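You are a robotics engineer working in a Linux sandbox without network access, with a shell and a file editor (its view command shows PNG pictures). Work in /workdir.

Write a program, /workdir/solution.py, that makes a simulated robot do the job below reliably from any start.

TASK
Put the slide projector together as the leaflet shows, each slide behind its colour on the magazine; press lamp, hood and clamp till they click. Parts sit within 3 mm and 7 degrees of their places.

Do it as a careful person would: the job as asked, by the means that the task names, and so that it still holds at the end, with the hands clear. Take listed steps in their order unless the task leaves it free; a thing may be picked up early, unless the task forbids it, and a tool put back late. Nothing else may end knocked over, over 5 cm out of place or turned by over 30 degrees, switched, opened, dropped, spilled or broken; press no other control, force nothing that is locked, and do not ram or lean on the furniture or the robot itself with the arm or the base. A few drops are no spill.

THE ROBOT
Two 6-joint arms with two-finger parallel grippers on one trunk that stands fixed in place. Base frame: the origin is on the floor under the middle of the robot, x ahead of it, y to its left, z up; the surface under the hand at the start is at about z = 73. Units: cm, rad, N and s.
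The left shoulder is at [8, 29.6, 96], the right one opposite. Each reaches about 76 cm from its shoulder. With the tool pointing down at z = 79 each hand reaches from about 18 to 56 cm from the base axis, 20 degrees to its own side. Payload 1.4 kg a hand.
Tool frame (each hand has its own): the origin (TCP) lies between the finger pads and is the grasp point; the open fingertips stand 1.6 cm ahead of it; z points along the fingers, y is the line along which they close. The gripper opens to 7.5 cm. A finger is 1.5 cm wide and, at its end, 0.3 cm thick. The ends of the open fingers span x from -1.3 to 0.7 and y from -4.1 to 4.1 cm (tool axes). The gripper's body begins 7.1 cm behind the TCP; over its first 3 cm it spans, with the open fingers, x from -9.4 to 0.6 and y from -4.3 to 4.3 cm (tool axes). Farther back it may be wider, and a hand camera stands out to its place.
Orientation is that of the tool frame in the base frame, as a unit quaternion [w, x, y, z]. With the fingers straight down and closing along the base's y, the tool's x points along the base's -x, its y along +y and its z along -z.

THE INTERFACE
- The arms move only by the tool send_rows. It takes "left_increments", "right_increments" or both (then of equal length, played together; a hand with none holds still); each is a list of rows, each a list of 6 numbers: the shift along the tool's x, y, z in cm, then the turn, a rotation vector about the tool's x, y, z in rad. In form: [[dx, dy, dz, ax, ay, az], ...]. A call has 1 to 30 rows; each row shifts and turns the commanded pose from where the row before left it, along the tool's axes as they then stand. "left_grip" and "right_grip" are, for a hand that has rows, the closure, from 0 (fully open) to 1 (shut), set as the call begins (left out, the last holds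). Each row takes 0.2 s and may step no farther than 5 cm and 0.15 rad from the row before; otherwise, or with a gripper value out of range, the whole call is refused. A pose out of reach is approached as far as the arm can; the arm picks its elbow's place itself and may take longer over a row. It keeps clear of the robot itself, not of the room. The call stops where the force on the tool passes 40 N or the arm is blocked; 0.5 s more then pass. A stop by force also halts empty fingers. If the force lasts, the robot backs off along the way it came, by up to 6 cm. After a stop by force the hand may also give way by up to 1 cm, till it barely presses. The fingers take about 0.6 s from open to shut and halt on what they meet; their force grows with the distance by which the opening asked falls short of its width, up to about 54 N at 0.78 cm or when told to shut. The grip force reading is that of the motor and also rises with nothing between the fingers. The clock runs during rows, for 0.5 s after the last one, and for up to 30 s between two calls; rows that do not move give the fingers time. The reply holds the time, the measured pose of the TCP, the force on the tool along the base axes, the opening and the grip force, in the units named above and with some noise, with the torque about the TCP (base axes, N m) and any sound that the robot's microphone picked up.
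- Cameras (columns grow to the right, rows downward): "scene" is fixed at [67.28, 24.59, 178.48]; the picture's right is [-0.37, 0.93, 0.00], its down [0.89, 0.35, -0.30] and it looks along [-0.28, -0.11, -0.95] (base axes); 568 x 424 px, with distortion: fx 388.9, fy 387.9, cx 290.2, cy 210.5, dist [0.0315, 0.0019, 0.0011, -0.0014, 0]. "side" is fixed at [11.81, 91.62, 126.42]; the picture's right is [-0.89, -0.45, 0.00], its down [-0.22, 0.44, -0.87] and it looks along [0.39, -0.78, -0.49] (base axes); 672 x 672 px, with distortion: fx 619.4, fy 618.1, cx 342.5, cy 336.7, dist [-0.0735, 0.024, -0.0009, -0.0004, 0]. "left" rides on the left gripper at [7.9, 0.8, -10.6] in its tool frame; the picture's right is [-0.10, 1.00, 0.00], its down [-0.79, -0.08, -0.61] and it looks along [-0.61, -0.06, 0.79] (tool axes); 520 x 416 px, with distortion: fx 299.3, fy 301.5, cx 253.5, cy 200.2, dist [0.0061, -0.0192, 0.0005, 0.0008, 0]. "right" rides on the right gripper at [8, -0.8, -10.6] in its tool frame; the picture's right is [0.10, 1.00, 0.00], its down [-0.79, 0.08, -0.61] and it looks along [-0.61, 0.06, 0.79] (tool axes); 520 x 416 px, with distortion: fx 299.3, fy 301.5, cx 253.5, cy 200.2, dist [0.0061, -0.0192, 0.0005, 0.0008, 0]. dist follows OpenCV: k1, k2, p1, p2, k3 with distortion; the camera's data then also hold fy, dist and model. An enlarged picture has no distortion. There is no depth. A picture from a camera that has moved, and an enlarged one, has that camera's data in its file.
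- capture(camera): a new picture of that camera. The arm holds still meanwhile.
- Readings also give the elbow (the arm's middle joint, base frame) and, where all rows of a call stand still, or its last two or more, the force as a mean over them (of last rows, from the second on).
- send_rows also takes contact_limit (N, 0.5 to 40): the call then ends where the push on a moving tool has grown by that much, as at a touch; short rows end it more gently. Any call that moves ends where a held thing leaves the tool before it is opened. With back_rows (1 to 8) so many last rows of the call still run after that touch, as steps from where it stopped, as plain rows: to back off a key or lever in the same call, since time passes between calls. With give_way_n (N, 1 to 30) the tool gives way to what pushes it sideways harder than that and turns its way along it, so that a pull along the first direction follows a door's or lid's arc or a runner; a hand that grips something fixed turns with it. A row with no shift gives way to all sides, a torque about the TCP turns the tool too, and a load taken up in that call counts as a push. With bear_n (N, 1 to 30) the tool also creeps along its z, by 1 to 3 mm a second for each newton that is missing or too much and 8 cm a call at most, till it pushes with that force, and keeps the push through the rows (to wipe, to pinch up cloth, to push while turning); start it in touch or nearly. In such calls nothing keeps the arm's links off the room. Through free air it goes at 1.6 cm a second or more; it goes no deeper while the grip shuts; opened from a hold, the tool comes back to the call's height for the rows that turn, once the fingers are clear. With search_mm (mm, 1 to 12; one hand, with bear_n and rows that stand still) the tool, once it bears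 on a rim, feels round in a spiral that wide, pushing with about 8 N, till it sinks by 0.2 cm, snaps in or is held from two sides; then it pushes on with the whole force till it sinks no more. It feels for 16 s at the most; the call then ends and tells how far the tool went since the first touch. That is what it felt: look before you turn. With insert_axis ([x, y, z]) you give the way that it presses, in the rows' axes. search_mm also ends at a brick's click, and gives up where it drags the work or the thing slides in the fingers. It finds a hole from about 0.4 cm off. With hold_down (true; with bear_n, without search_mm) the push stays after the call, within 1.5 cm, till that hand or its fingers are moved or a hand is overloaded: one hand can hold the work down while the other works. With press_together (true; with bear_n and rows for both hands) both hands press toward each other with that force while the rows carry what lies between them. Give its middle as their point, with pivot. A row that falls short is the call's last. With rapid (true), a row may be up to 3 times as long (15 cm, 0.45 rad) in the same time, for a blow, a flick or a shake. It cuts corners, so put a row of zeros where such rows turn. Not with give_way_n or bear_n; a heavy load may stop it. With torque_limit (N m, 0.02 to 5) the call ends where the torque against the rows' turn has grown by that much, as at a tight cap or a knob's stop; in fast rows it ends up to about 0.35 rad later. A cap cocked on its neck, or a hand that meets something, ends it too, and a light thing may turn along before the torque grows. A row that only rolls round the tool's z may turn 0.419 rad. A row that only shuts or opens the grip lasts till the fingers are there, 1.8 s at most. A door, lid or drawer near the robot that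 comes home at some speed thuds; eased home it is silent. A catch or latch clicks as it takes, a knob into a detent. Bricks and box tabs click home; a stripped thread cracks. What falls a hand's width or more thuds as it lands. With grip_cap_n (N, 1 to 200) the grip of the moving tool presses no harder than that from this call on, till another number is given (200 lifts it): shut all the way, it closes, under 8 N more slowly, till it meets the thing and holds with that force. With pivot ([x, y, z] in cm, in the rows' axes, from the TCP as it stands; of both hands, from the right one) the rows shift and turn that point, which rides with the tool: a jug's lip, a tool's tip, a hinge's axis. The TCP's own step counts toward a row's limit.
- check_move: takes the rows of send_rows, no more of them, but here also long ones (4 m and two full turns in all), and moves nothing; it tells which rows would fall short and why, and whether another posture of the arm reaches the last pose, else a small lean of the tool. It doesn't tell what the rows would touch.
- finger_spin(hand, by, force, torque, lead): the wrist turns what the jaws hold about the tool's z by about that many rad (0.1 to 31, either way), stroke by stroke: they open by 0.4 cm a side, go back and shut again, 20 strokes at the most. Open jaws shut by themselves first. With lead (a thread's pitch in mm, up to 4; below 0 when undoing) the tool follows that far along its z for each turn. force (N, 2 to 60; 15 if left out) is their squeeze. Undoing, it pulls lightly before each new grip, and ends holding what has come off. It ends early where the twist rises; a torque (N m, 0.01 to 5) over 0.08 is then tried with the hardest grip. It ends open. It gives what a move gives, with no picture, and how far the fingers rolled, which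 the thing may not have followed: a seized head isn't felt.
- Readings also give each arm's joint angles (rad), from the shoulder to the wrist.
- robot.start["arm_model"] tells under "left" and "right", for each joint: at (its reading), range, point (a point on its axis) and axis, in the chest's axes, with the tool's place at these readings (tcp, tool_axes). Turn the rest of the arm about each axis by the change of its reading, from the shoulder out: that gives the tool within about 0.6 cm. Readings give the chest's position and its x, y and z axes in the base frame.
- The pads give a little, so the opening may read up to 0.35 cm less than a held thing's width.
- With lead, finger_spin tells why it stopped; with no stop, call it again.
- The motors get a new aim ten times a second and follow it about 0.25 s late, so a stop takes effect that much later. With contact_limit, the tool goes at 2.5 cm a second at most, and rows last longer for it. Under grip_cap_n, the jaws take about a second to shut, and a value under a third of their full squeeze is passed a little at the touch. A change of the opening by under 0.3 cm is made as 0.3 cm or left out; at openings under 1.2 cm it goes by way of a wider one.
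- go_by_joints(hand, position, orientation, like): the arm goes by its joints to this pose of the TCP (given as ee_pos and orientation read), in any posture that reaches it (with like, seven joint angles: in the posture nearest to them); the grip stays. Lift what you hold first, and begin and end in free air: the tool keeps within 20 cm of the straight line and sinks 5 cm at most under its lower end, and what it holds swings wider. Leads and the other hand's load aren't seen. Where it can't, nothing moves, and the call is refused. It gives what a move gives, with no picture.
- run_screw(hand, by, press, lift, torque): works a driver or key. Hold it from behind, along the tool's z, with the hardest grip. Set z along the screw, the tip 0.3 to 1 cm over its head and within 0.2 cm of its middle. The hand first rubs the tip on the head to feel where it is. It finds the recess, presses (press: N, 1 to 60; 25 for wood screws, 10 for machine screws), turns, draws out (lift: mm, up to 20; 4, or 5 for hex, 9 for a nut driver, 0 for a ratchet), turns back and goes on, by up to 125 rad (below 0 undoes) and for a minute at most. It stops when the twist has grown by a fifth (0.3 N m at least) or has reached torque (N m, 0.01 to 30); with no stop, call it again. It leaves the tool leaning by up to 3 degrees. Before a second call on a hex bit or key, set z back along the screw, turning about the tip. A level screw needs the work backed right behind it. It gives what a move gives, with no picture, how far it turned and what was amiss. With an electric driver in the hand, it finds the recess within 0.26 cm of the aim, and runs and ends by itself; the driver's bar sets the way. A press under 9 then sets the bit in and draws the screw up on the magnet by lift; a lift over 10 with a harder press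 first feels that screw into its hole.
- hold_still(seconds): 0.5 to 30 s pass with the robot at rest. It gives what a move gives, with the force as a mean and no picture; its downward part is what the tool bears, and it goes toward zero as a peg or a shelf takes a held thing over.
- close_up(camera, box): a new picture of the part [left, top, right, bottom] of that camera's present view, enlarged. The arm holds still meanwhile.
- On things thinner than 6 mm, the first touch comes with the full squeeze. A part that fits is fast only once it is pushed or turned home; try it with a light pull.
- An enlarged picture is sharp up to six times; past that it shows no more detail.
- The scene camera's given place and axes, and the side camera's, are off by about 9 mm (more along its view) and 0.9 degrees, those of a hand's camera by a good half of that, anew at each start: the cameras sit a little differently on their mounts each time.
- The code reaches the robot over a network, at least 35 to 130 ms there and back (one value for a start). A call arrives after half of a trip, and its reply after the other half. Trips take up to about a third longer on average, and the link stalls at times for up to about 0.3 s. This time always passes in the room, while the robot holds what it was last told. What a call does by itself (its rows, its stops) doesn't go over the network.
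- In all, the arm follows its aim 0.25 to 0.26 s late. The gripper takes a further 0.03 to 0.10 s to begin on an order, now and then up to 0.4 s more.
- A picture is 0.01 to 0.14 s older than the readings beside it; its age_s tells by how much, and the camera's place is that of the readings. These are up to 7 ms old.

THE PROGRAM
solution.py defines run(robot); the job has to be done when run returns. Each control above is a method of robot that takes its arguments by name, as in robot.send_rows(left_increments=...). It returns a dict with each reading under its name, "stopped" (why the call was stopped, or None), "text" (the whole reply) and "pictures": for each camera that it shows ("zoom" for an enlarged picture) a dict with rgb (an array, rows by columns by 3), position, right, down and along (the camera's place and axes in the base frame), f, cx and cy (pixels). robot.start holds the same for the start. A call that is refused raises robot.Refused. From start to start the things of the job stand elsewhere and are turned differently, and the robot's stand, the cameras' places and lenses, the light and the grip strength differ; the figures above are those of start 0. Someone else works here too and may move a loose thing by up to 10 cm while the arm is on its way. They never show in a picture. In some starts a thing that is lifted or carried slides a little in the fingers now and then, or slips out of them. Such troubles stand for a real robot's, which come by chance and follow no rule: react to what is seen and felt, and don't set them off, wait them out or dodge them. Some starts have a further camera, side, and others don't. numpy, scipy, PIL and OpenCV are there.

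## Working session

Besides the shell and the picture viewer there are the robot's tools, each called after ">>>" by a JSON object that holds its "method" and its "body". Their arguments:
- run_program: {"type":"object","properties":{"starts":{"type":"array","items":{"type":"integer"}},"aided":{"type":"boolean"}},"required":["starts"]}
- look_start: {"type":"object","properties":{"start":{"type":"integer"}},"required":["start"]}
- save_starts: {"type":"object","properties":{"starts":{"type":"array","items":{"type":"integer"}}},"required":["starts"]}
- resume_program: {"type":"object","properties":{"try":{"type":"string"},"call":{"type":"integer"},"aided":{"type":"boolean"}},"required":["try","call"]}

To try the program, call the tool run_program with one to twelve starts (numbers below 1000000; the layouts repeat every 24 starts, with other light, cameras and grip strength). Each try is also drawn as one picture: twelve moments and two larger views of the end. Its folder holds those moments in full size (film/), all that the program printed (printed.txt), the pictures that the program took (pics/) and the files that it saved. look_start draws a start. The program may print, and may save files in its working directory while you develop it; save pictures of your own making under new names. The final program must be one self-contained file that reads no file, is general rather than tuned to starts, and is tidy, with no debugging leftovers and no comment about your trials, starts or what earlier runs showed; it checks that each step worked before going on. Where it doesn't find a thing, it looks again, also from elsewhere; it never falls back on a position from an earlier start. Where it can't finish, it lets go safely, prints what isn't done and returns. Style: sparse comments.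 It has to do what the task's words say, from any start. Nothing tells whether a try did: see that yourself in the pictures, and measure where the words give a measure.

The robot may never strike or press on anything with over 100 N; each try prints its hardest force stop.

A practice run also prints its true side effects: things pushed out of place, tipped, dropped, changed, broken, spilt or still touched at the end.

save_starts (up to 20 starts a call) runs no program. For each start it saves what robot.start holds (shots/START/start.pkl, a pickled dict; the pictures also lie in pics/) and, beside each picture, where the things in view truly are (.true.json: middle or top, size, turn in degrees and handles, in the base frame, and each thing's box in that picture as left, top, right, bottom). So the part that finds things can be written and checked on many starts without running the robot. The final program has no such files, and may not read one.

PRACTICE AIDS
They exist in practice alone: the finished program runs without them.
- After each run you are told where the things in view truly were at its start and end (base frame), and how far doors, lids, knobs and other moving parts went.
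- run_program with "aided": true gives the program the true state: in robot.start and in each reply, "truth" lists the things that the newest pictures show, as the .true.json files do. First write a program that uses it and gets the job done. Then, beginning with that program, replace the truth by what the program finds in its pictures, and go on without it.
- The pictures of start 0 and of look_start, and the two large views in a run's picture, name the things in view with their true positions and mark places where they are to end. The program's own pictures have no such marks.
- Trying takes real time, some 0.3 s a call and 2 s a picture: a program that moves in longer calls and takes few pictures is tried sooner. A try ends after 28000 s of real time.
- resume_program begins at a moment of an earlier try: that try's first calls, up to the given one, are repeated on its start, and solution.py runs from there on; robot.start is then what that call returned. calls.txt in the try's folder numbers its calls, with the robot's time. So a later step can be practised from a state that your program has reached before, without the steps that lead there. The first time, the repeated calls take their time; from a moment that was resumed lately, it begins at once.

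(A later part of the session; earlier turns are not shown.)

```bash
cd /workdir && cat src/debug.py && cat brief.sh tt.sh
```

```text
# ---- development only ----
import pickle, time, traceback
np.set_printoptions(precision=2, suppress=True, linewidth=200)

_print, OUT, TAIL = print, open('trace.txt', 'w'), []
def print(*a, **k):
    _print(*a, **k, file=OUT, flush=True)
    text = ' '.join(map(str, a))
    if not text.startswith(' ') and text: TAIL.append(text[-200:].replace('\n', ' | '))

class Logged:
    def __init__(self, robot):
        self.robot, self.start, self.Refused, self.n, self.last = robot, robot.start, robot.Refused, 0, robot.start
        self.add('start', {}, robot.start)
    def add(self, name, args, r):
        d = {k: v for k, v in r.items() if k != 'pictures'}
        d['pictures'] = {c: {k: v for k, v in p.items() if k != 'rgb'} for c, p in r.get('pictures', {}).items()}
        if not REPLAY:
            with open('log.pkl', 'ab') as f:
                pickle.dump((name, args, d), f)
    def __getattr__(self, name):
        def call(**k):
            self.n += 1
            r = getattr(self.robot, name)(**k)
            self.add(name, k, r); self.last = r if 'clock' in r else self.last
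            if name == 'send_rows':
                h = 'left' if 'left_increments' in k else 'right'
                extra = [l[:230] for l in r['text'].split('\n') if not l.startswith(('left_', 'right_', 'clock', 'chest', 'left joints allow', 'right joints allow'))]
                print(f"    #{self.n} t={r['clock']} {h[0]} n={len(k[h + '_increments'])} {r[h + '_ee_pos']} F{r[h + '_wrist_force']} op={r[h + '_opening']}/{r[h + '_grasp_force']}", r['stopped'] or '', *extra)
            return r
        return call

def traced(cls, name, show, after=None):
    plain = getattr(cls, name)
    def wrapper(self, *a, **k):
        text = show(self, *a, **k)
        if text: print(text)
        out = plain(self, *a, **k)
        if after: print(after(self, out, *a, **k))
        return out
    setattr(cls, name, wrapper)

_confirm = World.confirm
def confirm(self, view, camera, thing, suspect=False):
    before, rel = thing.local, inv(camera.pose) @ thing.pose
    r = _confirm(self, view, camera, thing, suspect)
    d = difference(inv(camera.pose) @ thing.pose, rel)
    print(f"{'  *' if suspect else '   '}{thing.name[:9]}{'' if r.good else '?' if r.fair else '!!'} {r.support:.2f}/{r.count}/c{r.cost:.0f} d={np.linalg.norm(d[:3]):.2f},{np.degrees(np.linalg.norm(d[3:])):.1f}", end='\n' if suspect else ';')
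    return r
World.confirm = confirm
def note_view(self, view):
    if not REPLAY:
        with open('views.pkl', 'ab') as f:
            pickle.dump((LOG.n, view.pose, {n: t.pose for n, t in self.things.items()}, [(a.pose, a.opening) for a in self.arms]), f)
_observe = World.observe
def observe(self, view, camera, focus=None):
    print(f'    @{LOG.n} {camera.parent.side[0] if camera.parent else "top"}', end='')
    r = _observe(self, view, camera, focus)
    if not focus: print()
    note_view(self, view)
    return r
World.observe = observe
_stock = World.take_stock
def take_stock(self, survey, fitted=()):
    before = {n: t.centre for n, t in self.things.items()}
    print(f'  stock @{LOG.n}')
    _stock(self, survey, fitted)
    note_view(self, survey.view)
    if not REPLAY: cv2.imwrite(f'stock{LOG.n}.jpg', survey.view.rgb[:, :, ::-1]); pickle.dump((survey.view.f, survey.view.c), open(f'stock{LOG.n}.pkl', 'wb'))
    news = [f'{n}{t.centre.round(1)}' for n, t in self.things.items() if before and (n not in before or np.linalg.norm(before[n] - t.centre) > 1)]
    print(('' if before else ' ') + 'found', *news, 'missing', [n for n in (*SEATS, *LABELS, 'projector', 'slide tray', 'optics tray', 'leaflet') if n not in self.things])
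World.take_stock = take_stock
def shown(plan):
    def wrapper(world, thing, *a):
        t = time.process_time(); m = plan(world, thing, *a)
        tilt = lambda st: np.degrees(np.arccos(-st.tool(m.a, m.g)[0][2, 2])) if hasattr(st, 'best') and np.isfinite(m.cost) else 0
        if isinstance(m, Stroke): print(f'  plan stroke {"LR"[m.a]} {m.way[-1]} F={m.force} tilt {tilt(m.first):.0f} cost={m.cost:.2f} {time.process_time() - t:.1f}s'); return m
        k = m.first.best[m.a, m.g] if hasattr(m.first, 'best') else 0
        print(f"  {plan.__name__} {'LR'[m.a]} g={m.g} w={m.first.grasps.widths[m.g]:.2f} cost={m.cost:.2f} skew={np.degrees(m.first.skews[k]):.0f} tilts {tilt(m.first):.0f}>{tilt(m.second):.0f}", '' if not a or m.second is a[0] else f'via {m.second.poses[0][:3, 3]} up {m.second.poses[0][2, :3]}', f'{time.process_time() - t:.1f}s')
        return m
    return wrapper
plan_pick, plan_place, plan_haul = map(shown, (plan_pick, plan_place, plan_haul))
for _n in ('approach', 'close_on', 'open_and_leave', 'post_witness', 'set_in', 'search', 'finish'):
    traced(Job, _n, lambda self, *a, _n=_n, **k: f'  {_n} (call {LOG.n})')
traced(Job, 'shove', lambda self, t, m: f'shove {t.name} F={m.force} {t.centre.round(1)} to {m.second.centre.round(1)} by {np.degrees(difference(m.second.pose, t.pose)[5]):.0f}')
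traced(Job, 'press', lambda self, *a: '  press', lambda self, out, t, c: f'  clicked {out}' if out else f'no click {t.name}')
traced(Job, 'in_seat', lambda self, *a: '', lambda self, out, t, p=0: f'  in_seat {out} {self.misfit(t)} {(inv(self.world[self.seats[t.name].holder].pose) @ t.pose)[:3, 3]}')
traced(Job, 'read_labels', lambda self: '  labels', lambda self, out: f'  labels {list(self.seats)[9:]}')
def _new_part(self, name):
    before, self.part = getattr(self, 'part', None), name
    return f' == {name} (call {LOG.n}, t={LOG.last["clock"]})' * (before != name)
traced(Job, 'advance', _new_part)
traced(Job, 'post_witness', lambda *a: '', lambda self, out, *a: '  witness ok' if out else 'NO WITNESS')
_feel = Body.feel
def feel(self, arm, T):
    _feel(self, arm, T)
    if self.load(arm): print('    feel left', (arm.pose - T)[:3, 3])
Body.feel = feel
_bear = Body.bear
def bear(self, arm, T, force, *a):
    _bear(self, arm, T, force, *a)
    print('    bear', (arm.pose - T)[:3, 3], np.degrees(difference(arm.pose, T)[3:]).round(1))
Body.bear = bear

_run, REPLAY = run, False
def run(robot):
    global LOG
    LOG = Logged(robot)
    try:
        _run(LOG)
    except Exception:
        print(traceback.format_exc())
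    print(f'cpu {time.process_time():.0f} calls {LOG.n}')
    OUT.close()
    _print(*TAIL[:-3][:8], *TAIL[-3:], sep='\n')
#!/bin/bash
# brief.sh RUN [from-regex]
awk "/${2:-.}/{f=1} f" runs/$1/trace.txt | grep -v '^    ' | grep -v '^  \(approach\|close_on\|set_in\|post_w\|open_and\|\*\|press\|in_seat False \[ *[0-9][0-9]\|stock\)' | awk '{k=$1 $2 $3; if (k!=p) print; p=k}' | cut -c1-170
#!/bin/bash
# tt.sh RUN 'from-regex' lines : compact detailed trace
./tr.sh $1 "$2" $3 400 | grep -v 'feel left' | sed 's/  */ /g; s/ [a-z ]*[?!]* [0-9.]*\/[0-9]*\/c[0-9]* d=[0-9.,]*;//g' | cut -c1-${4:-150}
```

>>> {"method": "run_program", "body": {"starts": [193,195,196,198,177,180,181,183,184,186]}}

```text
start 193: the program ran to its end; ended at 1198 s after 612 calls; force stops 0; side effects: none; picture: runs/049_start193/film.png
truly, at the start (base frame, cm): slide projector middle [49.2, 12.1, 77.8], turned -97.0 degrees; lamp mirror middle [37.9, 47.2, 76.3], turned -89.0 degrees; condenser middle [46.7, 39.5, 76.3], turned 70.0 degrees; heat filter middle [38.2, 32.2, 76.3], turned -89.0 degrees; condenser middle [48.3, 54.8, 73.7], turned -66.0 degrees; projection lens middle [58.3, -3.8, 75.2], turned -157.0 degrees; slide magazine middle [49.0, -18.3, 75.1], turned -90.0 degrees; green slide middle [39.0, -18.0, 76.3], turned -90.0 degrees; red slide middle [39.0, -9.0, 76.3], turned -90.0 degrees; white slide middle [39.0, -27.0, 76.3], turned -90.0 degrees; blue slide middle [39.0, -21.0, 76.3], turned -90.0 degrees; yellow slide middle [39.0, -15.0, 76.3], turned -90.0 degrees; purple slide middle [39.0, -24.0, 76.3], turned -90.0 degrees; orange slide middle [39.0, -12.0, 76.3], turned -90.0 degrees; projector lamp middle [48.4, 29.7, 74.9], turned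 92.0 degrees; lamp hood middle [59.4, 36.4, 78.1], turned -87.0 degrees
truly, at the end (base frame, cm): slide projector middle [42.1, 11.3, 77.8], turned -101.0 degrees; lamp mirror middle [48.1, 21.4, 79.3], turned -101.0 degrees; condenser middle [47.0, 15.4, 79.3], turned 79.0 degrees; heat filter middle [46.5, 13.3, 79.3], turned -101.0 degrees; condenser middle [46.2, 11.1, 79.3], turned -101.0 degrees; projection lens middle [44.4, 1.8, 79.3], turned -101.0 degrees; slide magazine middle [37.0, 10.4, 77.3], turned -101.0 degrees; green slide middle [38.0, 15.6, 78.9], turned -101.0 degrees; red slide middle [37.7, 14.1, 78.9], turned -101.0 degrees; white slide middle [37.4, 12.7, 78.9], turned -101.0 degrees; blue slide middle [37.2, 11.2, 78.9], turned -101.0 degrees; yellow slide middle [36.9, 9.7, 78.9], turned -101.0 degrees; purple slide middle [36.6, 8.2, 78.9], turned -101.0 degrees; orange slide middle [36.3, 6.8, 78.9], turned -101.0 degrees; projector lamp middle [47.5, 18.5, 79.0], turned 99.0 degrees; lamp hood middle [47.1, 16.3, 80.3], turned -101.0 degrees
The projector is put together.
cpu 114 calls 612

start 195: the program ran to its end; ended at 1501 s after 698 calls; force stops 0; side effects: none; picture: runs/049_start195/film.png
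truly, at the start (base frame, cm): slide projector middle [49.5, 11.0, 77.8], turned -90.0 degrees; lamp mirror middle [37.1, 47.4, 76.3], turned -87.0 degrees; condenser middle [42.5, 48.4, 76.3], turned 23.0 degrees; heat filter middle [37.9, 32.4, 76.3], turned -87.0 degrees; condenser middle [39.0, 39.0, 76.3], turned -171.0 degrees; projection lens middle [59.1, -5.0, 75.2], turned -179.0 degrees; slide magazine middle [49.2, -18.1, 75.1], turned -88.0 degrees; green slide middle [39.2, -18.1, 76.3], turned -88.0 degrees; red slide middle [38.9, -9.1, 76.3], turned -88.0 degrees; white slide middle [39.5, -27.1, 76.3], turned -88.0 degrees; blue slide middle [39.3, -21.1, 76.3], turned -88.0 degrees; yellow slide middle [39.1, -15.1, 76.3], turned -88.0 degrees; purple slide middle [39.4, -24.1, 76.3], turned -88.0 degrees; orange slide middle [39.0, -12.1, 76.3], turned -88.0 degrees; projector lamp middle [47.3, 30.3, 74.9], turned 3.0 degrees; lamp hood middle [58.8, 42.2, 78.1], turned 81.0 degrees
truly, at the end (base frame, cm): slide projector middle [46.3, 9.0, 77.8], turned -90.0 degrees; lamp mirror middle [50.3, 20.0, 79.3], turned -90.0 degrees; condenser middle [50.3, 14.0, 79.3], turned 90.0 degrees; heat filter middle [50.3, 11.9, 79.3], turned -90.0 degrees; condenser middle [50.4, 9.7, 79.3], turned -90.0 degrees; projection lens middle [50.4, 0.2, 79.3], turned -89.0 degrees; slide magazine middle [41.6, 7.3, 77.3], turned -90.0 degrees; green slide middle [41.6, 12.6, 78.9], turned -90.0 degrees; red slide middle [41.6, 11.0, 78.9], turned -90.0 degrees; white slide middle [41.6, 9.6, 78.9], turned -90.0 degrees; blue slide middle [41.6, 8.1, 78.9], turned -90.0 degrees; yellow slide middle [41.6, 6.5, 78.9], turned -90.0 degrees; purple slide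 middle [41.6, 5.1, 78.9], turned -90.0 degrees; orange slide middle [41.6, 3.5, 78.9], turned -90.0 degrees; projector lamp middle [50.3, 17.2, 79.0], turned 92.0 degrees; lamp hood middle [50.3, 14.9, 80.3], turned -90.0 degrees
the fingers met something at the clamp
found missing []
The projector is put together.
cpu 131 calls 698

start 196: the program ran to its end; ended at 1173 s after 597 calls; force stops 0; side effects: none; picture: runs/049_start196/film.png
truly, at the start (base frame, cm): slide projector middle [54.0, 6.6, 77.8], turned -88.0 degrees; lamp mirror middle [43.4, 42.6, 76.3], turned -94.0 degrees; condenser middle [46.7, 38.8, 76.3], turned -88.0 degrees; heat filter middle [42.4, 27.6, 76.3], turned -94.0 degrees; condenser middle [54.2, 42.0, 76.3], turned -27.0 degrees; projection lens middle [66.7, -13.3, 75.8], turned 155.0 degrees; slide magazine middle [52.6, -22.5, 75.1], turned -88.0 degrees; green slide middle [42.6, -22.5, 76.3], turned -88.0 degrees; red slide middle [42.4, -13.5, 76.3], turned -88.0 degrees; white slide middle [42.8, -31.5, 76.3], turned -88.0 degrees; blue slide middle [42.7, -25.5, 76.3], turned -88.0 degrees; yellow slide middle [42.5, -19.5, 76.3], turned -88.0 degrees; purple slide middle [42.8, -28.5, 76.3], turned -88.0 degrees; orange slide middle [42.4, -16.5, 76.3], turned -88.0 degrees; projector lamp middle [49.5, 25.1, 74.9], turned 33.0 degrees; lamp hood middle [65.3, 35.2, 78.1], turned 71.0 degrees
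truly, at the end (base frame, cm): slide projector middle [46.2, 4.3, 77.8], turned -86.0 degrees; lamp mirror middle [49.4, 15.6, 79.3], turned -86.0 degrees; condenser middle [50.2, 5.2, 79.3], turned -86.0 degrees; heat filter middle [50.0, 7.4, 79.3], turned -86.0 degrees; condenser middle [49.8, 9.6, 79.3], turned -86.0 degrees; projection lens middle [50.8, -4.3, 79.3], turned -85.0 degrees; slide magazine middle [41.6, 2.2, 77.3], turned -86.0 degrees; green slide middle [41.2, 7.5, 78.9], turned -86.0 degrees; red slide middle [41.3, 6.0, 78.9], turned -86.0 degrees; white slide middle [41.4, 4.5, 78.9], turned -86.0 degrees; blue slide middle [41.5, 3.0, 78.9], turned -86.0 degrees; yellow slide middle [41.7, 1.5, 78.9], turned -86.0 degrees; purple slide middle [41.8, 0.0, 78.9], turned -86.0 degrees; orange slide middle [41.9, -1.5, 78.9], turned -87.0 degrees; projector lamp middle [49.6, 12.7, 79.0], turned -171.0 degrees; lamp hood middle [49.7, 10.4, 80.3], turned -86.0 degrees
the clamp has moved
The projector is put together.
cpu 103 calls 597

start 198: the program ran to its end; ended at 1480 s after 665 calls; force stops 0; side effects: none; picture: runs/049_start198/film.png
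truly, at the start (base frame, cm): slide projector middle [54.8, 7.5, 77.8], turned 162.0 degrees; lamp mirror middle [43.4, 43.1, 76.3], turned -93.0 degrees; condenser middle [57.4, 35.5, 76.3], turned 164.0 degrees; heat filter middle [42.5, 28.1, 76.3], turned -93.0 degrees; condenser middle [54.1, 48.8, 73.8], turned 87.0 degrees; projection lens middle [64.4, -18.4, 76.3], turned -90.0 degrees; slide magazine middle [56.0, -22.1, 75.1], turned -103.0 degrees; green slide middle [44.4, -22.5, 76.3], turned -90.0 degrees; red slide middle [44.4, -13.5, 76.3], turned -90.0 degrees; white slide middle [44.5, -31.5, 76.3], turned -90.0 degrees; blue slide middle [44.5, -25.5, 76.3], turned -90.0 degrees; yellow slide middle [44.4, -19.5, 76.3], turned -90.0 degrees; purple slide middle [44.5, -28.5, 76.3], turned -90.0 degrees; orange slide middle [44.4, -16.5, 76.3], turned -90.0 degrees; projector lamp middle [58.1, 24.7, 74.9], turned 71.0 degrees; lamp hood middle [66.7, 36.9, 78.1], turned -125.0 degrees
truly, at the end (base frame, cm): slide projector middle [48.2, 5.9, 77.8], turned 162.0 degrees; lamp mirror middle [57.5, -1.3, 79.3], turned 162.0 degrees; condenser middle [51.7, 0.5, 79.3], turned 162.0 degrees; heat filter middle [49.7, 1.2, 79.3], turned 162.0 degrees; condenser middle [47.6, 1.9, 79.3], turned 162.0 degrees; projection lens middle [38.4, 4.9, 79.3], turned 162.0 degrees; slide magazine middle [47.9, 11.0, 77.3], turned 162.0 degrees; green slide middle [53.0, 9.4, 78.9], turned -18.0 degrees; red slide middle [51.5, 9.8, 78.9], turned 162.0 degrees; white slide middle [50.1, 10.3, 78.9], turned -18.0 degrees; blue slide middle [48.7, 10.8, 78.9], turned -18.0 degrees; yellow slide middle [47.2, 11.2, 78.9], turned -18.0 degrees; purple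 slide middle [45.9, 11.7, 78.9], turned -18.0 degrees; orange slide middle [44.4, 12.2, 78.9], turned -18.0 degrees; projector lamp middle [54.7, -0.4, 79.0], turned 71.0 degrees; lamp hood middle [52.5, 0.3, 80.3], turned 162.0 degrees
the clamp slipped out of the fingers
found clamp[ 76.2 -30.2  74.2] missing []
The projector is put together.
cpu 147 calls 665

start 177: the program ran to its end; ended at 1268 s after 619 calls; force stops 0; side effects: none; picture: runs/049_start177/film.png
truly, at the start (base frame, cm): slide projector middle [49.0, 17.4, 77.8], turned -90.0 degrees; lamp mirror middle [39.7, 52.6, 76.3], turned -93.0 degrees; condenser middle [47.6, 55.3, 76.3], turned 28.0 degrees; heat filter middle [39.0, 37.7, 76.3], turned -93.0 degrees; condenser middle [50.7, 45.4, 76.3], turned -157.0 degrees; projection lens middle [59.2, -9.0, 76.3], turned -89.0 degrees; slide magazine middle [49.4, -13.4, 75.1], turned -89.0 degrees; green slide middle [39.4, -13.4, 76.3], turned -89.0 degrees; red slide middle [39.2, -4.4, 76.3], turned -89.0 degrees; white slide middle [39.6, -22.4, 76.3], turned -89.0 degrees; blue slide middle [39.4, -16.4, 76.3], turned -89.0 degrees; yellow slide middle [39.3, -10.4, 76.3], turned -89.0 degrees; purple slide middle [39.5, -19.4, 76.3], turned -89.0 degrees; orange slide middle [39.2, -7.4, 76.3], turned -89.0 degrees; projector lamp middle [52.1, 35.6, 74.9], turned 110.0 degrees; lamp hood middle [62.4, 46.9, 78.1], turned 40.0 degrees
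truly, at the end (base frame, cm): slide projector middle [41.9, 12.4, 77.8], turned -85.0 degrees; lamp mirror middle [45.0, 23.7, 79.3], turned -85.0 degrees; condenser middle [45.8, 13.3, 79.3], turned 95.0 degrees; heat filter middle [45.7, 15.5, 79.3], turned -86.0 degrees; condenser middle [45.5, 17.7, 79.3], turned -85.0 degrees; projection lens middle [46.7, 3.8, 79.3], turned -86.0 degrees; slide magazine middle [37.3, 10.3, 77.3], turned -85.0 degrees; green slide middle [36.8, 15.5, 78.9], turned -85.0 degrees; red slide middle [37.0, 14.0, 78.9], turned -85.0 degrees; white slide middle [37.1, 12.6, 78.9], turned -84.0 degrees; blue slide middle [37.2, 11.1, 78.9], turned -84.0 degrees; yellow slide middle [37.4, 9.6, 78.9], turned -85.0 degrees; purple slide middle [37.5, 8.1, 78.9], turned -84.0 degrees; orange slide middle [37.6, 6.6, 78.9], turned -84.0 degrees; projector lamp middle [45.3, 20.8, 79.0], turned -157.0 degrees; lamp hood middle [45.4, 18.5, 80.3], turned -85.0 degrees
The projector is put together.
cpu 108 calls 619

start 180: the program ran to its end; ended at 1147 s after 566 calls; force stops 0; side effects: none; picture: runs/049_start180/film.png
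truly, at the start (base frame, cm): slide projector middle [46.1, 6.8, 77.8], turned -85.0 degrees; lamp mirror middle [33.5, 42.1, 76.3], turned -84.0 degrees; condenser middle [43.7, 43.1, 76.3], turned -39.0 degrees; heat filter middle [35.1, 27.2, 76.3], turned -84.0 degrees; condenser middle [41.9, 31.7, 76.3], turned -144.0 degrees; projection lens middle [57.8, -8.3, 75.2], turned 4.0 degrees; slide magazine middle [42.0, -23.7, 75.1], turned -97.0 degrees; green slide middle [32.1, -22.2, 76.3], turned -97.0 degrees; red slide middle [33.2, -13.2, 76.3], turned -97.0 degrees; white slide middle [30.9, -31.1, 76.3], turned -97.0 degrees; blue slide middle [31.7, -25.1, 76.3], turned -97.0 degrees; yellow slide middle [32.5, -19.2, 76.3], turned -97.0 degrees; purple slide middle [31.3, -28.1, 76.3], turned -97.0 degrees; orange slide middle [32.9, -16.2, 76.3], turned -97.0 degrees; projector lamp middle [47.0, 27.4, 74.9], turned 115.0 degrees; lamp hood middle [53.2, 36.6, 78.1], turned -84.0 degrees
truly, at the end (base frame, cm): slide projector middle [46.1, 6.8, 77.8], turned -85.0 degrees; lamp mirror middle [49.1, 18.1, 79.3], turned -85.0 degrees; condenser middle [49.7, 12.1, 79.3], turned -85.0 degrees; heat filter middle [49.9, 9.9, 79.3], turned -85.0 degrees; condenser middle [50.1, 7.8, 79.3], turned -85.0 degrees; projection lens middle [51.0, -1.7, 79.3], turned -85.0 degrees; slide magazine middle [41.5, 4.7, 77.3], turned -85.0 degrees; green slide middle [41.1, 9.9, 78.9], turned -85.0 degrees; red slide middle [41.2, 8.4, 78.9], turned -85.0 degrees; white slide middle [41.4, 6.9, 78.9], turned -85.0 degrees; blue slide middle [41.5, 5.4, 78.9], turned -85.0 degrees; yellow slide middle [41.6, 3.9, 78.9], turned -84.0 degrees; purple slide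 middle [41.8, 2.5, 78.9], turned -84.0 degrees; orange slide middle [41.9, 1.0, 78.9], turned -85.0 degrees; projector lamp middle [49.4, 15.2, 79.0], turned 128.0 degrees; lamp hood middle [49.6, 12.9, 80.3], turned -85.0 degrees
The projector is put together.
cpu 99 calls 566

start 181: the program ran to its end; ended at 1356 s after 656 calls; force stops 0; side effects: none; picture: runs/049_start181/film.png
truly, at the start (base frame, cm): slide projector middle [54.8, 0.6, 77.8], turned 24.0 degrees; lamp mirror middle [44.0, 37.5, 76.3], turned -90.0 degrees; condenser middle [46.3, 40.4, 76.3], turned -93.0 degrees; heat filter middle [44.0, 22.5, 76.3], turned -90.0 degrees; condenser middle [49.5, 31.8, 76.3], turned -103.0 degrees; projection lens middle [64.5, -10.1, 75.2], turned -7.0 degrees; slide magazine middle [54.0, -28.3, 75.1], turned -90.0 degrees; green slide middle [44.0, -28.0, 76.3], turned -90.0 degrees; red slide middle [44.0, -19.0, 76.3], turned -90.0 degrees; white slide middle [44.0, -37.0, 76.3], turned -90.0 degrees; blue slide middle [44.0, -31.0, 76.3], turned -90.0 degrees; yellow slide middle [44.0, -25.0, 76.3], turned -90.0 degrees; purple slide middle [44.0, -34.0, 76.3], turned -90.0 degrees; orange slide middle [44.0, -22.0, 76.3], turned -90.0 degrees; projector lamp middle [58.5, 14.4, 74.1], turned -31.0 degrees; lamp hood middle [65.7, 23.1, 78.1], turned 2.0 degrees
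truly, at the end (base frame, cm): slide projector middle [48.9, -2.5, 77.8], turned 23.0 degrees; lamp mirror middle [37.2, -3.0, 79.3], turned 23.0 degrees; condenser middle [46.8, 1.0, 79.3], turned -157.0 degrees; heat filter middle [44.8, 0.1, 79.3], turned -157.0 degrees; condenser middle [42.8, -0.8, 79.3], turned -157.0 degrees; projection lens middle [55.7, 4.7, 79.3], turned 23.0 degrees; slide magazine middle [52.5, -6.2, 77.3], turned 23.0 degrees; green slide middle [47.6, -8.2, 78.9], turned 23.0 degrees; red slide middle [49.0, -7.7, 78.9], turned 23.0 degrees; white slide middle [50.4, -7.1, 78.9], turned -157.0 degrees; blue slide middle [51.7, -6.5, 78.9], turned 23.0 degrees; yellow slide middle [53.1, -5.9, 78.9], turned 22.0 degrees; purple slide middle [54.5, -5.3, 78.9], turned 23.0 degrees; orange slide middle [55.9, -4.8, 78.9], turned 23.0 degrees; projector lamp middle [39.9, -1.9, 79.0], turned 99.0 degrees; lamp hood middle [42.0, -1.0, 80.3], turned 23.0 degrees
the white slipped out of the fingers
found white[ 44.7 -37.2  76.3] missing []
The projector is put together.
cpu 142 calls 656

start 183: the program ran to its end; ended at 1161 s after 602 calls; force stops 0; side effects: none; picture: runs/049_start183/film.png
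truly, at the start (base frame, cm): slide projector middle [44.5, 6.0, 77.8], turned -90.0 degrees; lamp mirror middle [34.0, 40.2, 76.3], turned -88.0 degrees; condenser middle [47.5, 34.8, 76.3], turned -9.0 degrees; heat filter middle [34.6, 25.2, 76.3], turned -88.0 degrees; condenser middle [42.4, 39.4, 76.3], turned -147.0 degrees; projection lens middle [53.5, -11.8, 75.7], turned -37.0 degrees; slide magazine middle [44.0, -23.3, 75.1], turned -90.0 degrees; green slide middle [34.0, -23.0, 76.3], turned -90.0 degrees; red slide middle [34.0, -14.0, 76.3], turned -90.0 degrees; white slide middle [34.0, -32.0, 76.3], turned -90.0 degrees; blue slide middle [34.0, -26.0, 76.3], turned -90.0 degrees; yellow slide middle [34.0, -20.0, 76.3], turned -90.0 degrees; purple slide middle [34.0, -29.0, 76.3], turned -90.0 degrees; orange slide middle [34.0, -17.0, 76.3], turned -90.0 degrees; projector lamp middle [40.8, 25.7, 74.9], turned 81.0 degrees; lamp hood middle [62.2, 36.2, 77.9], turned 41.0 degrees
truly, at the end (base frame, cm): slide projector middle [44.5, 6.0, 77.8], turned -90.0 degrees; lamp mirror middle [48.5, 17.0, 79.3], turned -90.0 degrees; condenser middle [48.5, 11.0, 79.3], turned -90.0 degrees; heat filter middle [48.5, 8.8, 79.3], turned -90.0 degrees; condenser middle [48.5, 6.6, 79.3], turned -90.0 degrees; projection lens middle [48.6, -3.0, 79.3], turned -90.0 degrees; slide magazine middle [39.7, 4.2, 77.3], turned -90.0 degrees; green slide middle [39.7, 9.5, 78.9], turned -90.0 degrees; red slide middle [39.7, 8.0, 78.9], turned -89.0 degrees; white slide middle [39.7, 6.4, 78.9], turned -89.0 degrees; blue slide middle [39.7, 5.0, 78.9], turned -90.0 degrees; yellow slide middle [39.8, 3.5, 78.9], turned -90.0 degrees; purple slide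 middle [39.8, 1.9, 78.9], turned -90.0 degrees; orange slide middle [39.8, 0.5, 78.9], turned -90.0 degrees; projector lamp middle [48.5, 14.1, 79.0], turned 101.0 degrees; lamp hood middle [48.5, 11.8, 80.3], turned -90.0 degrees
The projector is put together.
cpu 104 calls 602

start 184: the program ran to its end; ended at 1237 s after 635 calls; force stops 0; side effects: none; picture: runs/049_start184/film.png
truly, at the start (base frame, cm): slide projector middle [49.9, -0.3, 77.8], turned -92.0 degrees; lamp mirror middle [39.0, 37.5, 76.3], turned -90.0 degrees; condenser middle [50.3, 35.6, 76.3], turned 5.0 degrees; heat filter middle [39.0, 22.5, 76.3], turned -90.0 degrees; condenser middle [44.1, 44.6, 73.7], turned -161.0 degrees; projection lens middle [59.4, -25.1, 76.3], turned -93.0 degrees; slide magazine middle [49.2, -28.8, 75.1], turned -93.0 degrees; green slide middle [39.3, -27.9, 76.3], turned -93.0 degrees; red slide middle [39.8, -18.9, 76.3], turned -93.0 degrees; white slide middle [38.7, -36.9, 76.3], turned -93.0 degrees; blue slide middle [39.1, -30.9, 76.3], turned -93.0 degrees; yellow slide middle [39.4, -24.9, 76.3], turned -93.0 degrees; purple slide middle [38.9, -33.9, 76.3], turned -93.0 degrees; orange slide middle [39.6, -21.9, 76.3], turned -93.0 degrees; projector lamp middle [57.9, 15.3, 74.1], turned 127.0 degrees; lamp hood middle [65.5, 31.5, 78.0], turned -98.0 degrees
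truly, at the end (base frame, cm): slide projector middle [42.7, -2.0, 77.8], turned -86.0 degrees; lamp mirror middle [45.9, 9.3, 79.3], turned -86.0 degrees; condenser middle [46.3, 3.3, 79.3], turned -86.0 degrees; heat filter middle [46.5, 1.1, 79.3], turned -86.0 degrees; condenser middle [46.6, -1.1, 79.3], turned -86.0 degrees; projection lens middle [47.5, -10.7, 79.3], turned -86.0 degrees; slide magazine middle [38.0, -4.1, 77.3], turned -86.0 degrees; green slide middle [37.6, 1.2, 78.9], turned -86.0 degrees; red slide middle [37.8, -0.3, 78.9], turned -86.0 degrees; white slide middle [37.8, -1.9, 78.9], turned -86.0 degrees; blue slide middle [38.0, -3.3, 78.9], turned -86.0 degrees; yellow slide middle [38.1, -4.8, 78.9], turned -86.0 degrees; purple slide middle [38.2, -6.3, 78.9], turned -86.0 degrees; orange slide middle [38.4, -7.8, 78.9], turned -86.0 degrees; lamp hood middle [46.2, 4.1, 80.3], turned -85.0 degrees; lens clamp middle [47.4, -10.1, 80.2], turned -86.0 degrees
the lamp is not where it was
the fingers did not close on the hood
found missing []
the fingers did not close on the hood
found missing []
The projector is put together.
cpu 130 calls 635

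start 186: the program ran to its end; ended at 1475 s after 691 calls; force stops 0; side effects: none; picture: runs/049_start186/film.png
truly, at the start (base frame, cm): slide projector middle [54.3, 16.0, 77.8], turned -92.0 degrees; lamp mirror middle [45.3, 51.1, 76.3], turned -87.0 degrees; condenser middle [59.8, 40.7, 76.3], turned 156.0 degrees; heat filter middle [46.0, 36.1, 76.3], turned -87.0 degrees; condenser middle [55.2, 58.7, 73.7], turned -128.0 degrees; projection lens middle [67.2, -3.8, 76.0], turned 114.0 degrees; slide magazine middle [52.6, -11.9, 75.1], turned -96.0 degrees; green slide middle [42.7, -10.6, 76.3], turned -96.0 degrees; red slide middle [43.6, -1.7, 76.3], turned -96.0 degrees; white slide middle [41.8, -19.6, 76.3], turned -96.0 degrees; blue slide middle [42.4, -13.6, 76.3], turned -96.0 degrees; yellow slide middle [43.0, -7.6, 76.3], turned -96.0 degrees; purple slide middle [42.1, -16.6, 76.3], turned -96.0 degrees; orange slide middle [43.3, -4.6, 76.3], turned -96.0 degrees; projector lamp middle [52.1, 35.1, 74.9], turned -16.0 degrees; lamp hood middle [70.4, 46.1, 78.1], turned 103.0 degrees
truly, at the end (base frame, cm): slide projector middle [42.8, 15.1, 77.8], turned -88.0 degrees; lamp mirror middle [46.4, 26.2, 79.3], turned -87.0 degrees; condenser middle [46.6, 20.2, 79.3], turned 92.0 degrees; heat filter middle [46.7, 18.0, 79.3], turned -88.0 degrees; condenser middle [46.8, 15.8, 79.3], turned 92.0 degrees; projection lens middle [47.2, 6.3, 79.3], turned -88.0 degrees; slide magazine middle [38.0, 13.2, 77.3], turned -88.0 degrees; green slide middle [37.8, 18.4, 78.9], turned -88.0 degrees; red slide middle [37.9, 16.9, 78.9], turned -88.0 degrees; white slide middle [38.0, 15.5, 78.9], turned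 -88.0 degrees; blue slide middle [38.0, 14.0, 78.9], turned -88.0 degrees; yellow slide middle [38.1, 12.4, 78.9], turned -88.0 degrees; purple slide middle [38.1, 11.0, 78.9], turned -88.0 degrees; orange slide middle [38.2, 9.5, 78.9], turned -88.0 degrees; projector lamp middle [46.5, 23.3, 79.0], turned -149.0 degrees; lamp hood middle [46.6, 21.0, 80.3], turned -88.0 degrees
the fingers did not close on the hood
found missing []
the fingers did not close on the lens
found lens[71.4 -0.6 75.2] missing []
the lens slipped out of the fingers
found lens[68.5 10.2 75.1] missing []
The projector is put together.
cpu 131 calls 691
```

```bash
cd /workdir; ./brief.sh 049_start198 '== clamp' | head -40; echo ------; ./brief.sh 049_start186 '== hood' | head -70
```

```text
 == clamp (call 327, t=713.3)
  plan_pick R g=81 w=5.26 cost=12.16 skew=0 tilts 43>30 via [ 61.   -30.    77.48] up [-0.  0. -1.] 10.0s
the clamp slipped out of the fingers
found clamp[ 76.2 -30.2  74.2] missing []
  plan stroke R [-4.7  -1.71  0.  ] F=5.5 tilt 55 cost=4.15 2.3s
  plan_pick R g=302 w=5.26 cost=1.88 skew=0 tilts 51>38  0.1s
  plan_place R g=0 w=5.15 cost=0.46 skew=0 tilts 0>37  0.1s
  witness ok
  in_seat True [0.03 0.05 0.8 ] [8.36 4.02 5.27]
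  witness ok
  clicked True
  in_seat True [0.02 0.06 1.23] [8.39 3.99 5.26]
 == magazine (call 389, t=873.4)
  plan_pick R g=359 w=5.67 cost=1.40 skew=0 tilts 30>30  0.2s
  plan_place R g=0 w=5.63 cost=0.95 skew=0 tilts 0>30  0.1s
  witness ok
  in_seat True [0.06 0.06 0.35] [ 0.98 -4.86  3.06]
  labels
  labels ['green', 'red', 'white', 'blue', 'yellow', 'purple', 'orange']
 == green (call 420, t=952.0)
  plan_pick R g=226 w=0.30 cost=1.09 skew=0 tilts 37>38  0.3s
  plan_place R g=0 w=0.25 cost=0.77 skew=0 tilts 0>38  0.1s
  witness ok
  in_seat True [0.08 0.02 1.19] [-4.5   0.08  2.86]
 == red (call 450, t=1015.0)
  plan_pick L g=224 w=0.30 cost=0.96 skew=0 tilts 30>30  0.3s
  plan_place L g=0 w=0.25 cost=0.14 skew=0 tilts 0>30  0.1s
  witness ok
  in_seat True [0.07 0.01 0.67] [-3.07 -0.02  2.87]
 == white (call 483, t=1091.3)
  plan_pick R g=226 w=0.30 cost=1.38 skew=0 tilts 37>38  0.3s
  plan_place R g=0 w=0.25 cost=0.69 skew=0 tilts 0>38  0.2s
  witness ok
  in_seat True [0.09 0.   0.58] [-1.57 -0.06  2.88]
 == blue (call 513, t=1152.5)
  plan_pick R g=224 w=0.30 cost=1.21 skew=0 tilts 30>30  0.3s
  plan_place R g=0 w=0.25 cost=0.66 skew=0 tilts 0>30  0.2s
  witness ok
  in_seat True [0.08 0.02 1.09] [0.   0.08 2.85]
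 == yellow (call 540, t=1206.5)
------
 == hood (call 203, t=431.3)
  plan_pick L g=561 w=2.90 cost=8.68 skew=-48 tilts 60>60  1.3s
the fingers did not close on the hood
found missing []
  plan_pick L g=561 w=2.90 cost=8.69 skew=-48 tilts 60>60  1.3s
  plan_pick L g=9 w=2.90 cost=8.99 skew=-48 tilts 52>52  1.3s
  plan_pick L g=490 w=2.90 cost=7.72 skew=-36 tilts 60>60  1.3s
  plan_place L g=0 w=2.95 cost=1.27 skew=0 tilts 0>62  0.0s
  witness ok
  in_seat True [0.07 0.13 0.38] [-5.76  4.    3.13]
  witness ok
  clicked True
  in_seat True [0.08 0.03 0.39] [-5.77  3.99  3.03]
 == lens (call 277, t=597.1)
  plan_pick R g=673 w=4.30 cost=4.17 skew=0 tilts 45>25  0.4s
the fingers did not close on the lens
found lens[71.4 -0.6 75.2] missing []
  plan_pick L g=436 w=4.36 cost=7.32 skew=0 tilts 54>57 via [61.   10.   75.21] up [0. 0. 1.] 1.0s
  plan_place L g=0 w=4.25 cost=4.56 skew=0 tilts 0>55 via [61.   12.   75.21] up [0. 0. 1.] 1.0s
  witness ok
  plan_pick L g=212 w=3.82 cost=1.69 skew=0 tilts 30>22  0.5s
the lens slipped out of the fingers
found lens[68.5 10.2 75.1] missing []
  plan_pick L g=154 w=3.82 cost=3.39 skew=0 tilts 41>7  0.3s
  plan_place L g=0 w=3.67 cost=0.39 skew=0 tilts 0>9  0.3s
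  witness ok
  in_seat True [0.1  0.04 0.55] [8.9  4.05 6.26]
 == clamp (call 370, t=828.1)
  plan_pick R g=106 w=5.26 cost=3.94 skew=0 tilts 35>37 via [ 59.32 -18.19  75.  ] up [-1.  0.  0.] 1.3s
  plan_pick R g=102 w=5.26 cost=3.76 skew=0 tilts 22>22 via [ 57.32 -18.19  75.  ] up [-1.  0.  0.] 1.3s
  plan_place R g=0 w=5.15 cost=3.85 skew=0 tilts 0>22 via [ 57.32 -18.19  75.  ] up [-1.  0.  0.] 1.3s
  witness ok
  plan_pick R g=203 w=5.26 cost=1.06 skew=0 tilts 38>53  0.1s
  plan_place R g=0 w=5.15 cost=0.80 skew=0 tilts 0>53  0.1s
  witness ok
  in_seat True [0.03 0.12 1.26] [8.34 4.   5.44]
  witness ok
  clicked True
  in_seat True [0.02 0.04 1.15] [8.43 4.05 5.28]
 == magazine (call 440, t=984.6)
  plan_pick R g=354 w=5.67 cost=0.67 skew=0 tilts 15>15  0.2s
  plan_place R g=0 w=5.62 cost=0.27 skew=0 tilts 0>15  0.1s
  witness ok
  in_seat True [0.05 0.02 0.13] [ 0.98 -4.84  3.02]
  labels
  labels ['green', 'red', 'white', 'blue', 'yellow', 'purple', 'orange']
 == green (call 471, t=1056.5)
  plan_pick L g=222 w=0.30 cost=0.29 skew=0 tilts 23>22  0.4s
  plan_place L g=0 w=0.25 cost=0.05 skew=0 tilts 0>23  0.2s
  witness ok
  in_seat True [0.07 0.04 0.66] [-4.46  0.06  2.84]
 == red (call 499, t=1116.1)
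  plan_pick L g=218 w=0.30 cost=0.61 skew=0 tilts 8>7  0.4s
  plan_place L g=0 w=0.25 cost=0.00 skew=0 tilts 0>7  0.2s
  witness ok
  in_seat True [0.05 0.02 0.61] [-2.95 -0.    2.86]
 == white (call 527, t=1171.5)
  plan_pick R g=224 w=0.30 cost=1.02 skew=0 tilts 30>30  0.4s
  plan_place R g=0 w=0.25 cost=0.37 skew=0 tilts 0>30  0.2s
  witness ok
  in_seat True [0.04 0.01 1.03] [-1.53  0.02  2.86]
 == blue (call 554, t=1226.6)
  plan_pick R g=224 w=0.30 cost=0.43 skew=0 tilts 30>30  0.3s
  plan_place R g=0 w=0.25 cost=0.10 skew=0 tilts 0>30  0.2s
  witness ok
  in_seat True [0.04 0.03 0.75] [-0.03  0.02  2.84]
 == yellow (call 580, t=1274.4)
  plan_pick L g=220 w=0.30 cost=0.45 skew=0 tilts 15>15  0.3s
  plan_place L g=0 w=0.25 cost=0.02 skew=0 tilts 0>15  0.2s
  witness ok
```

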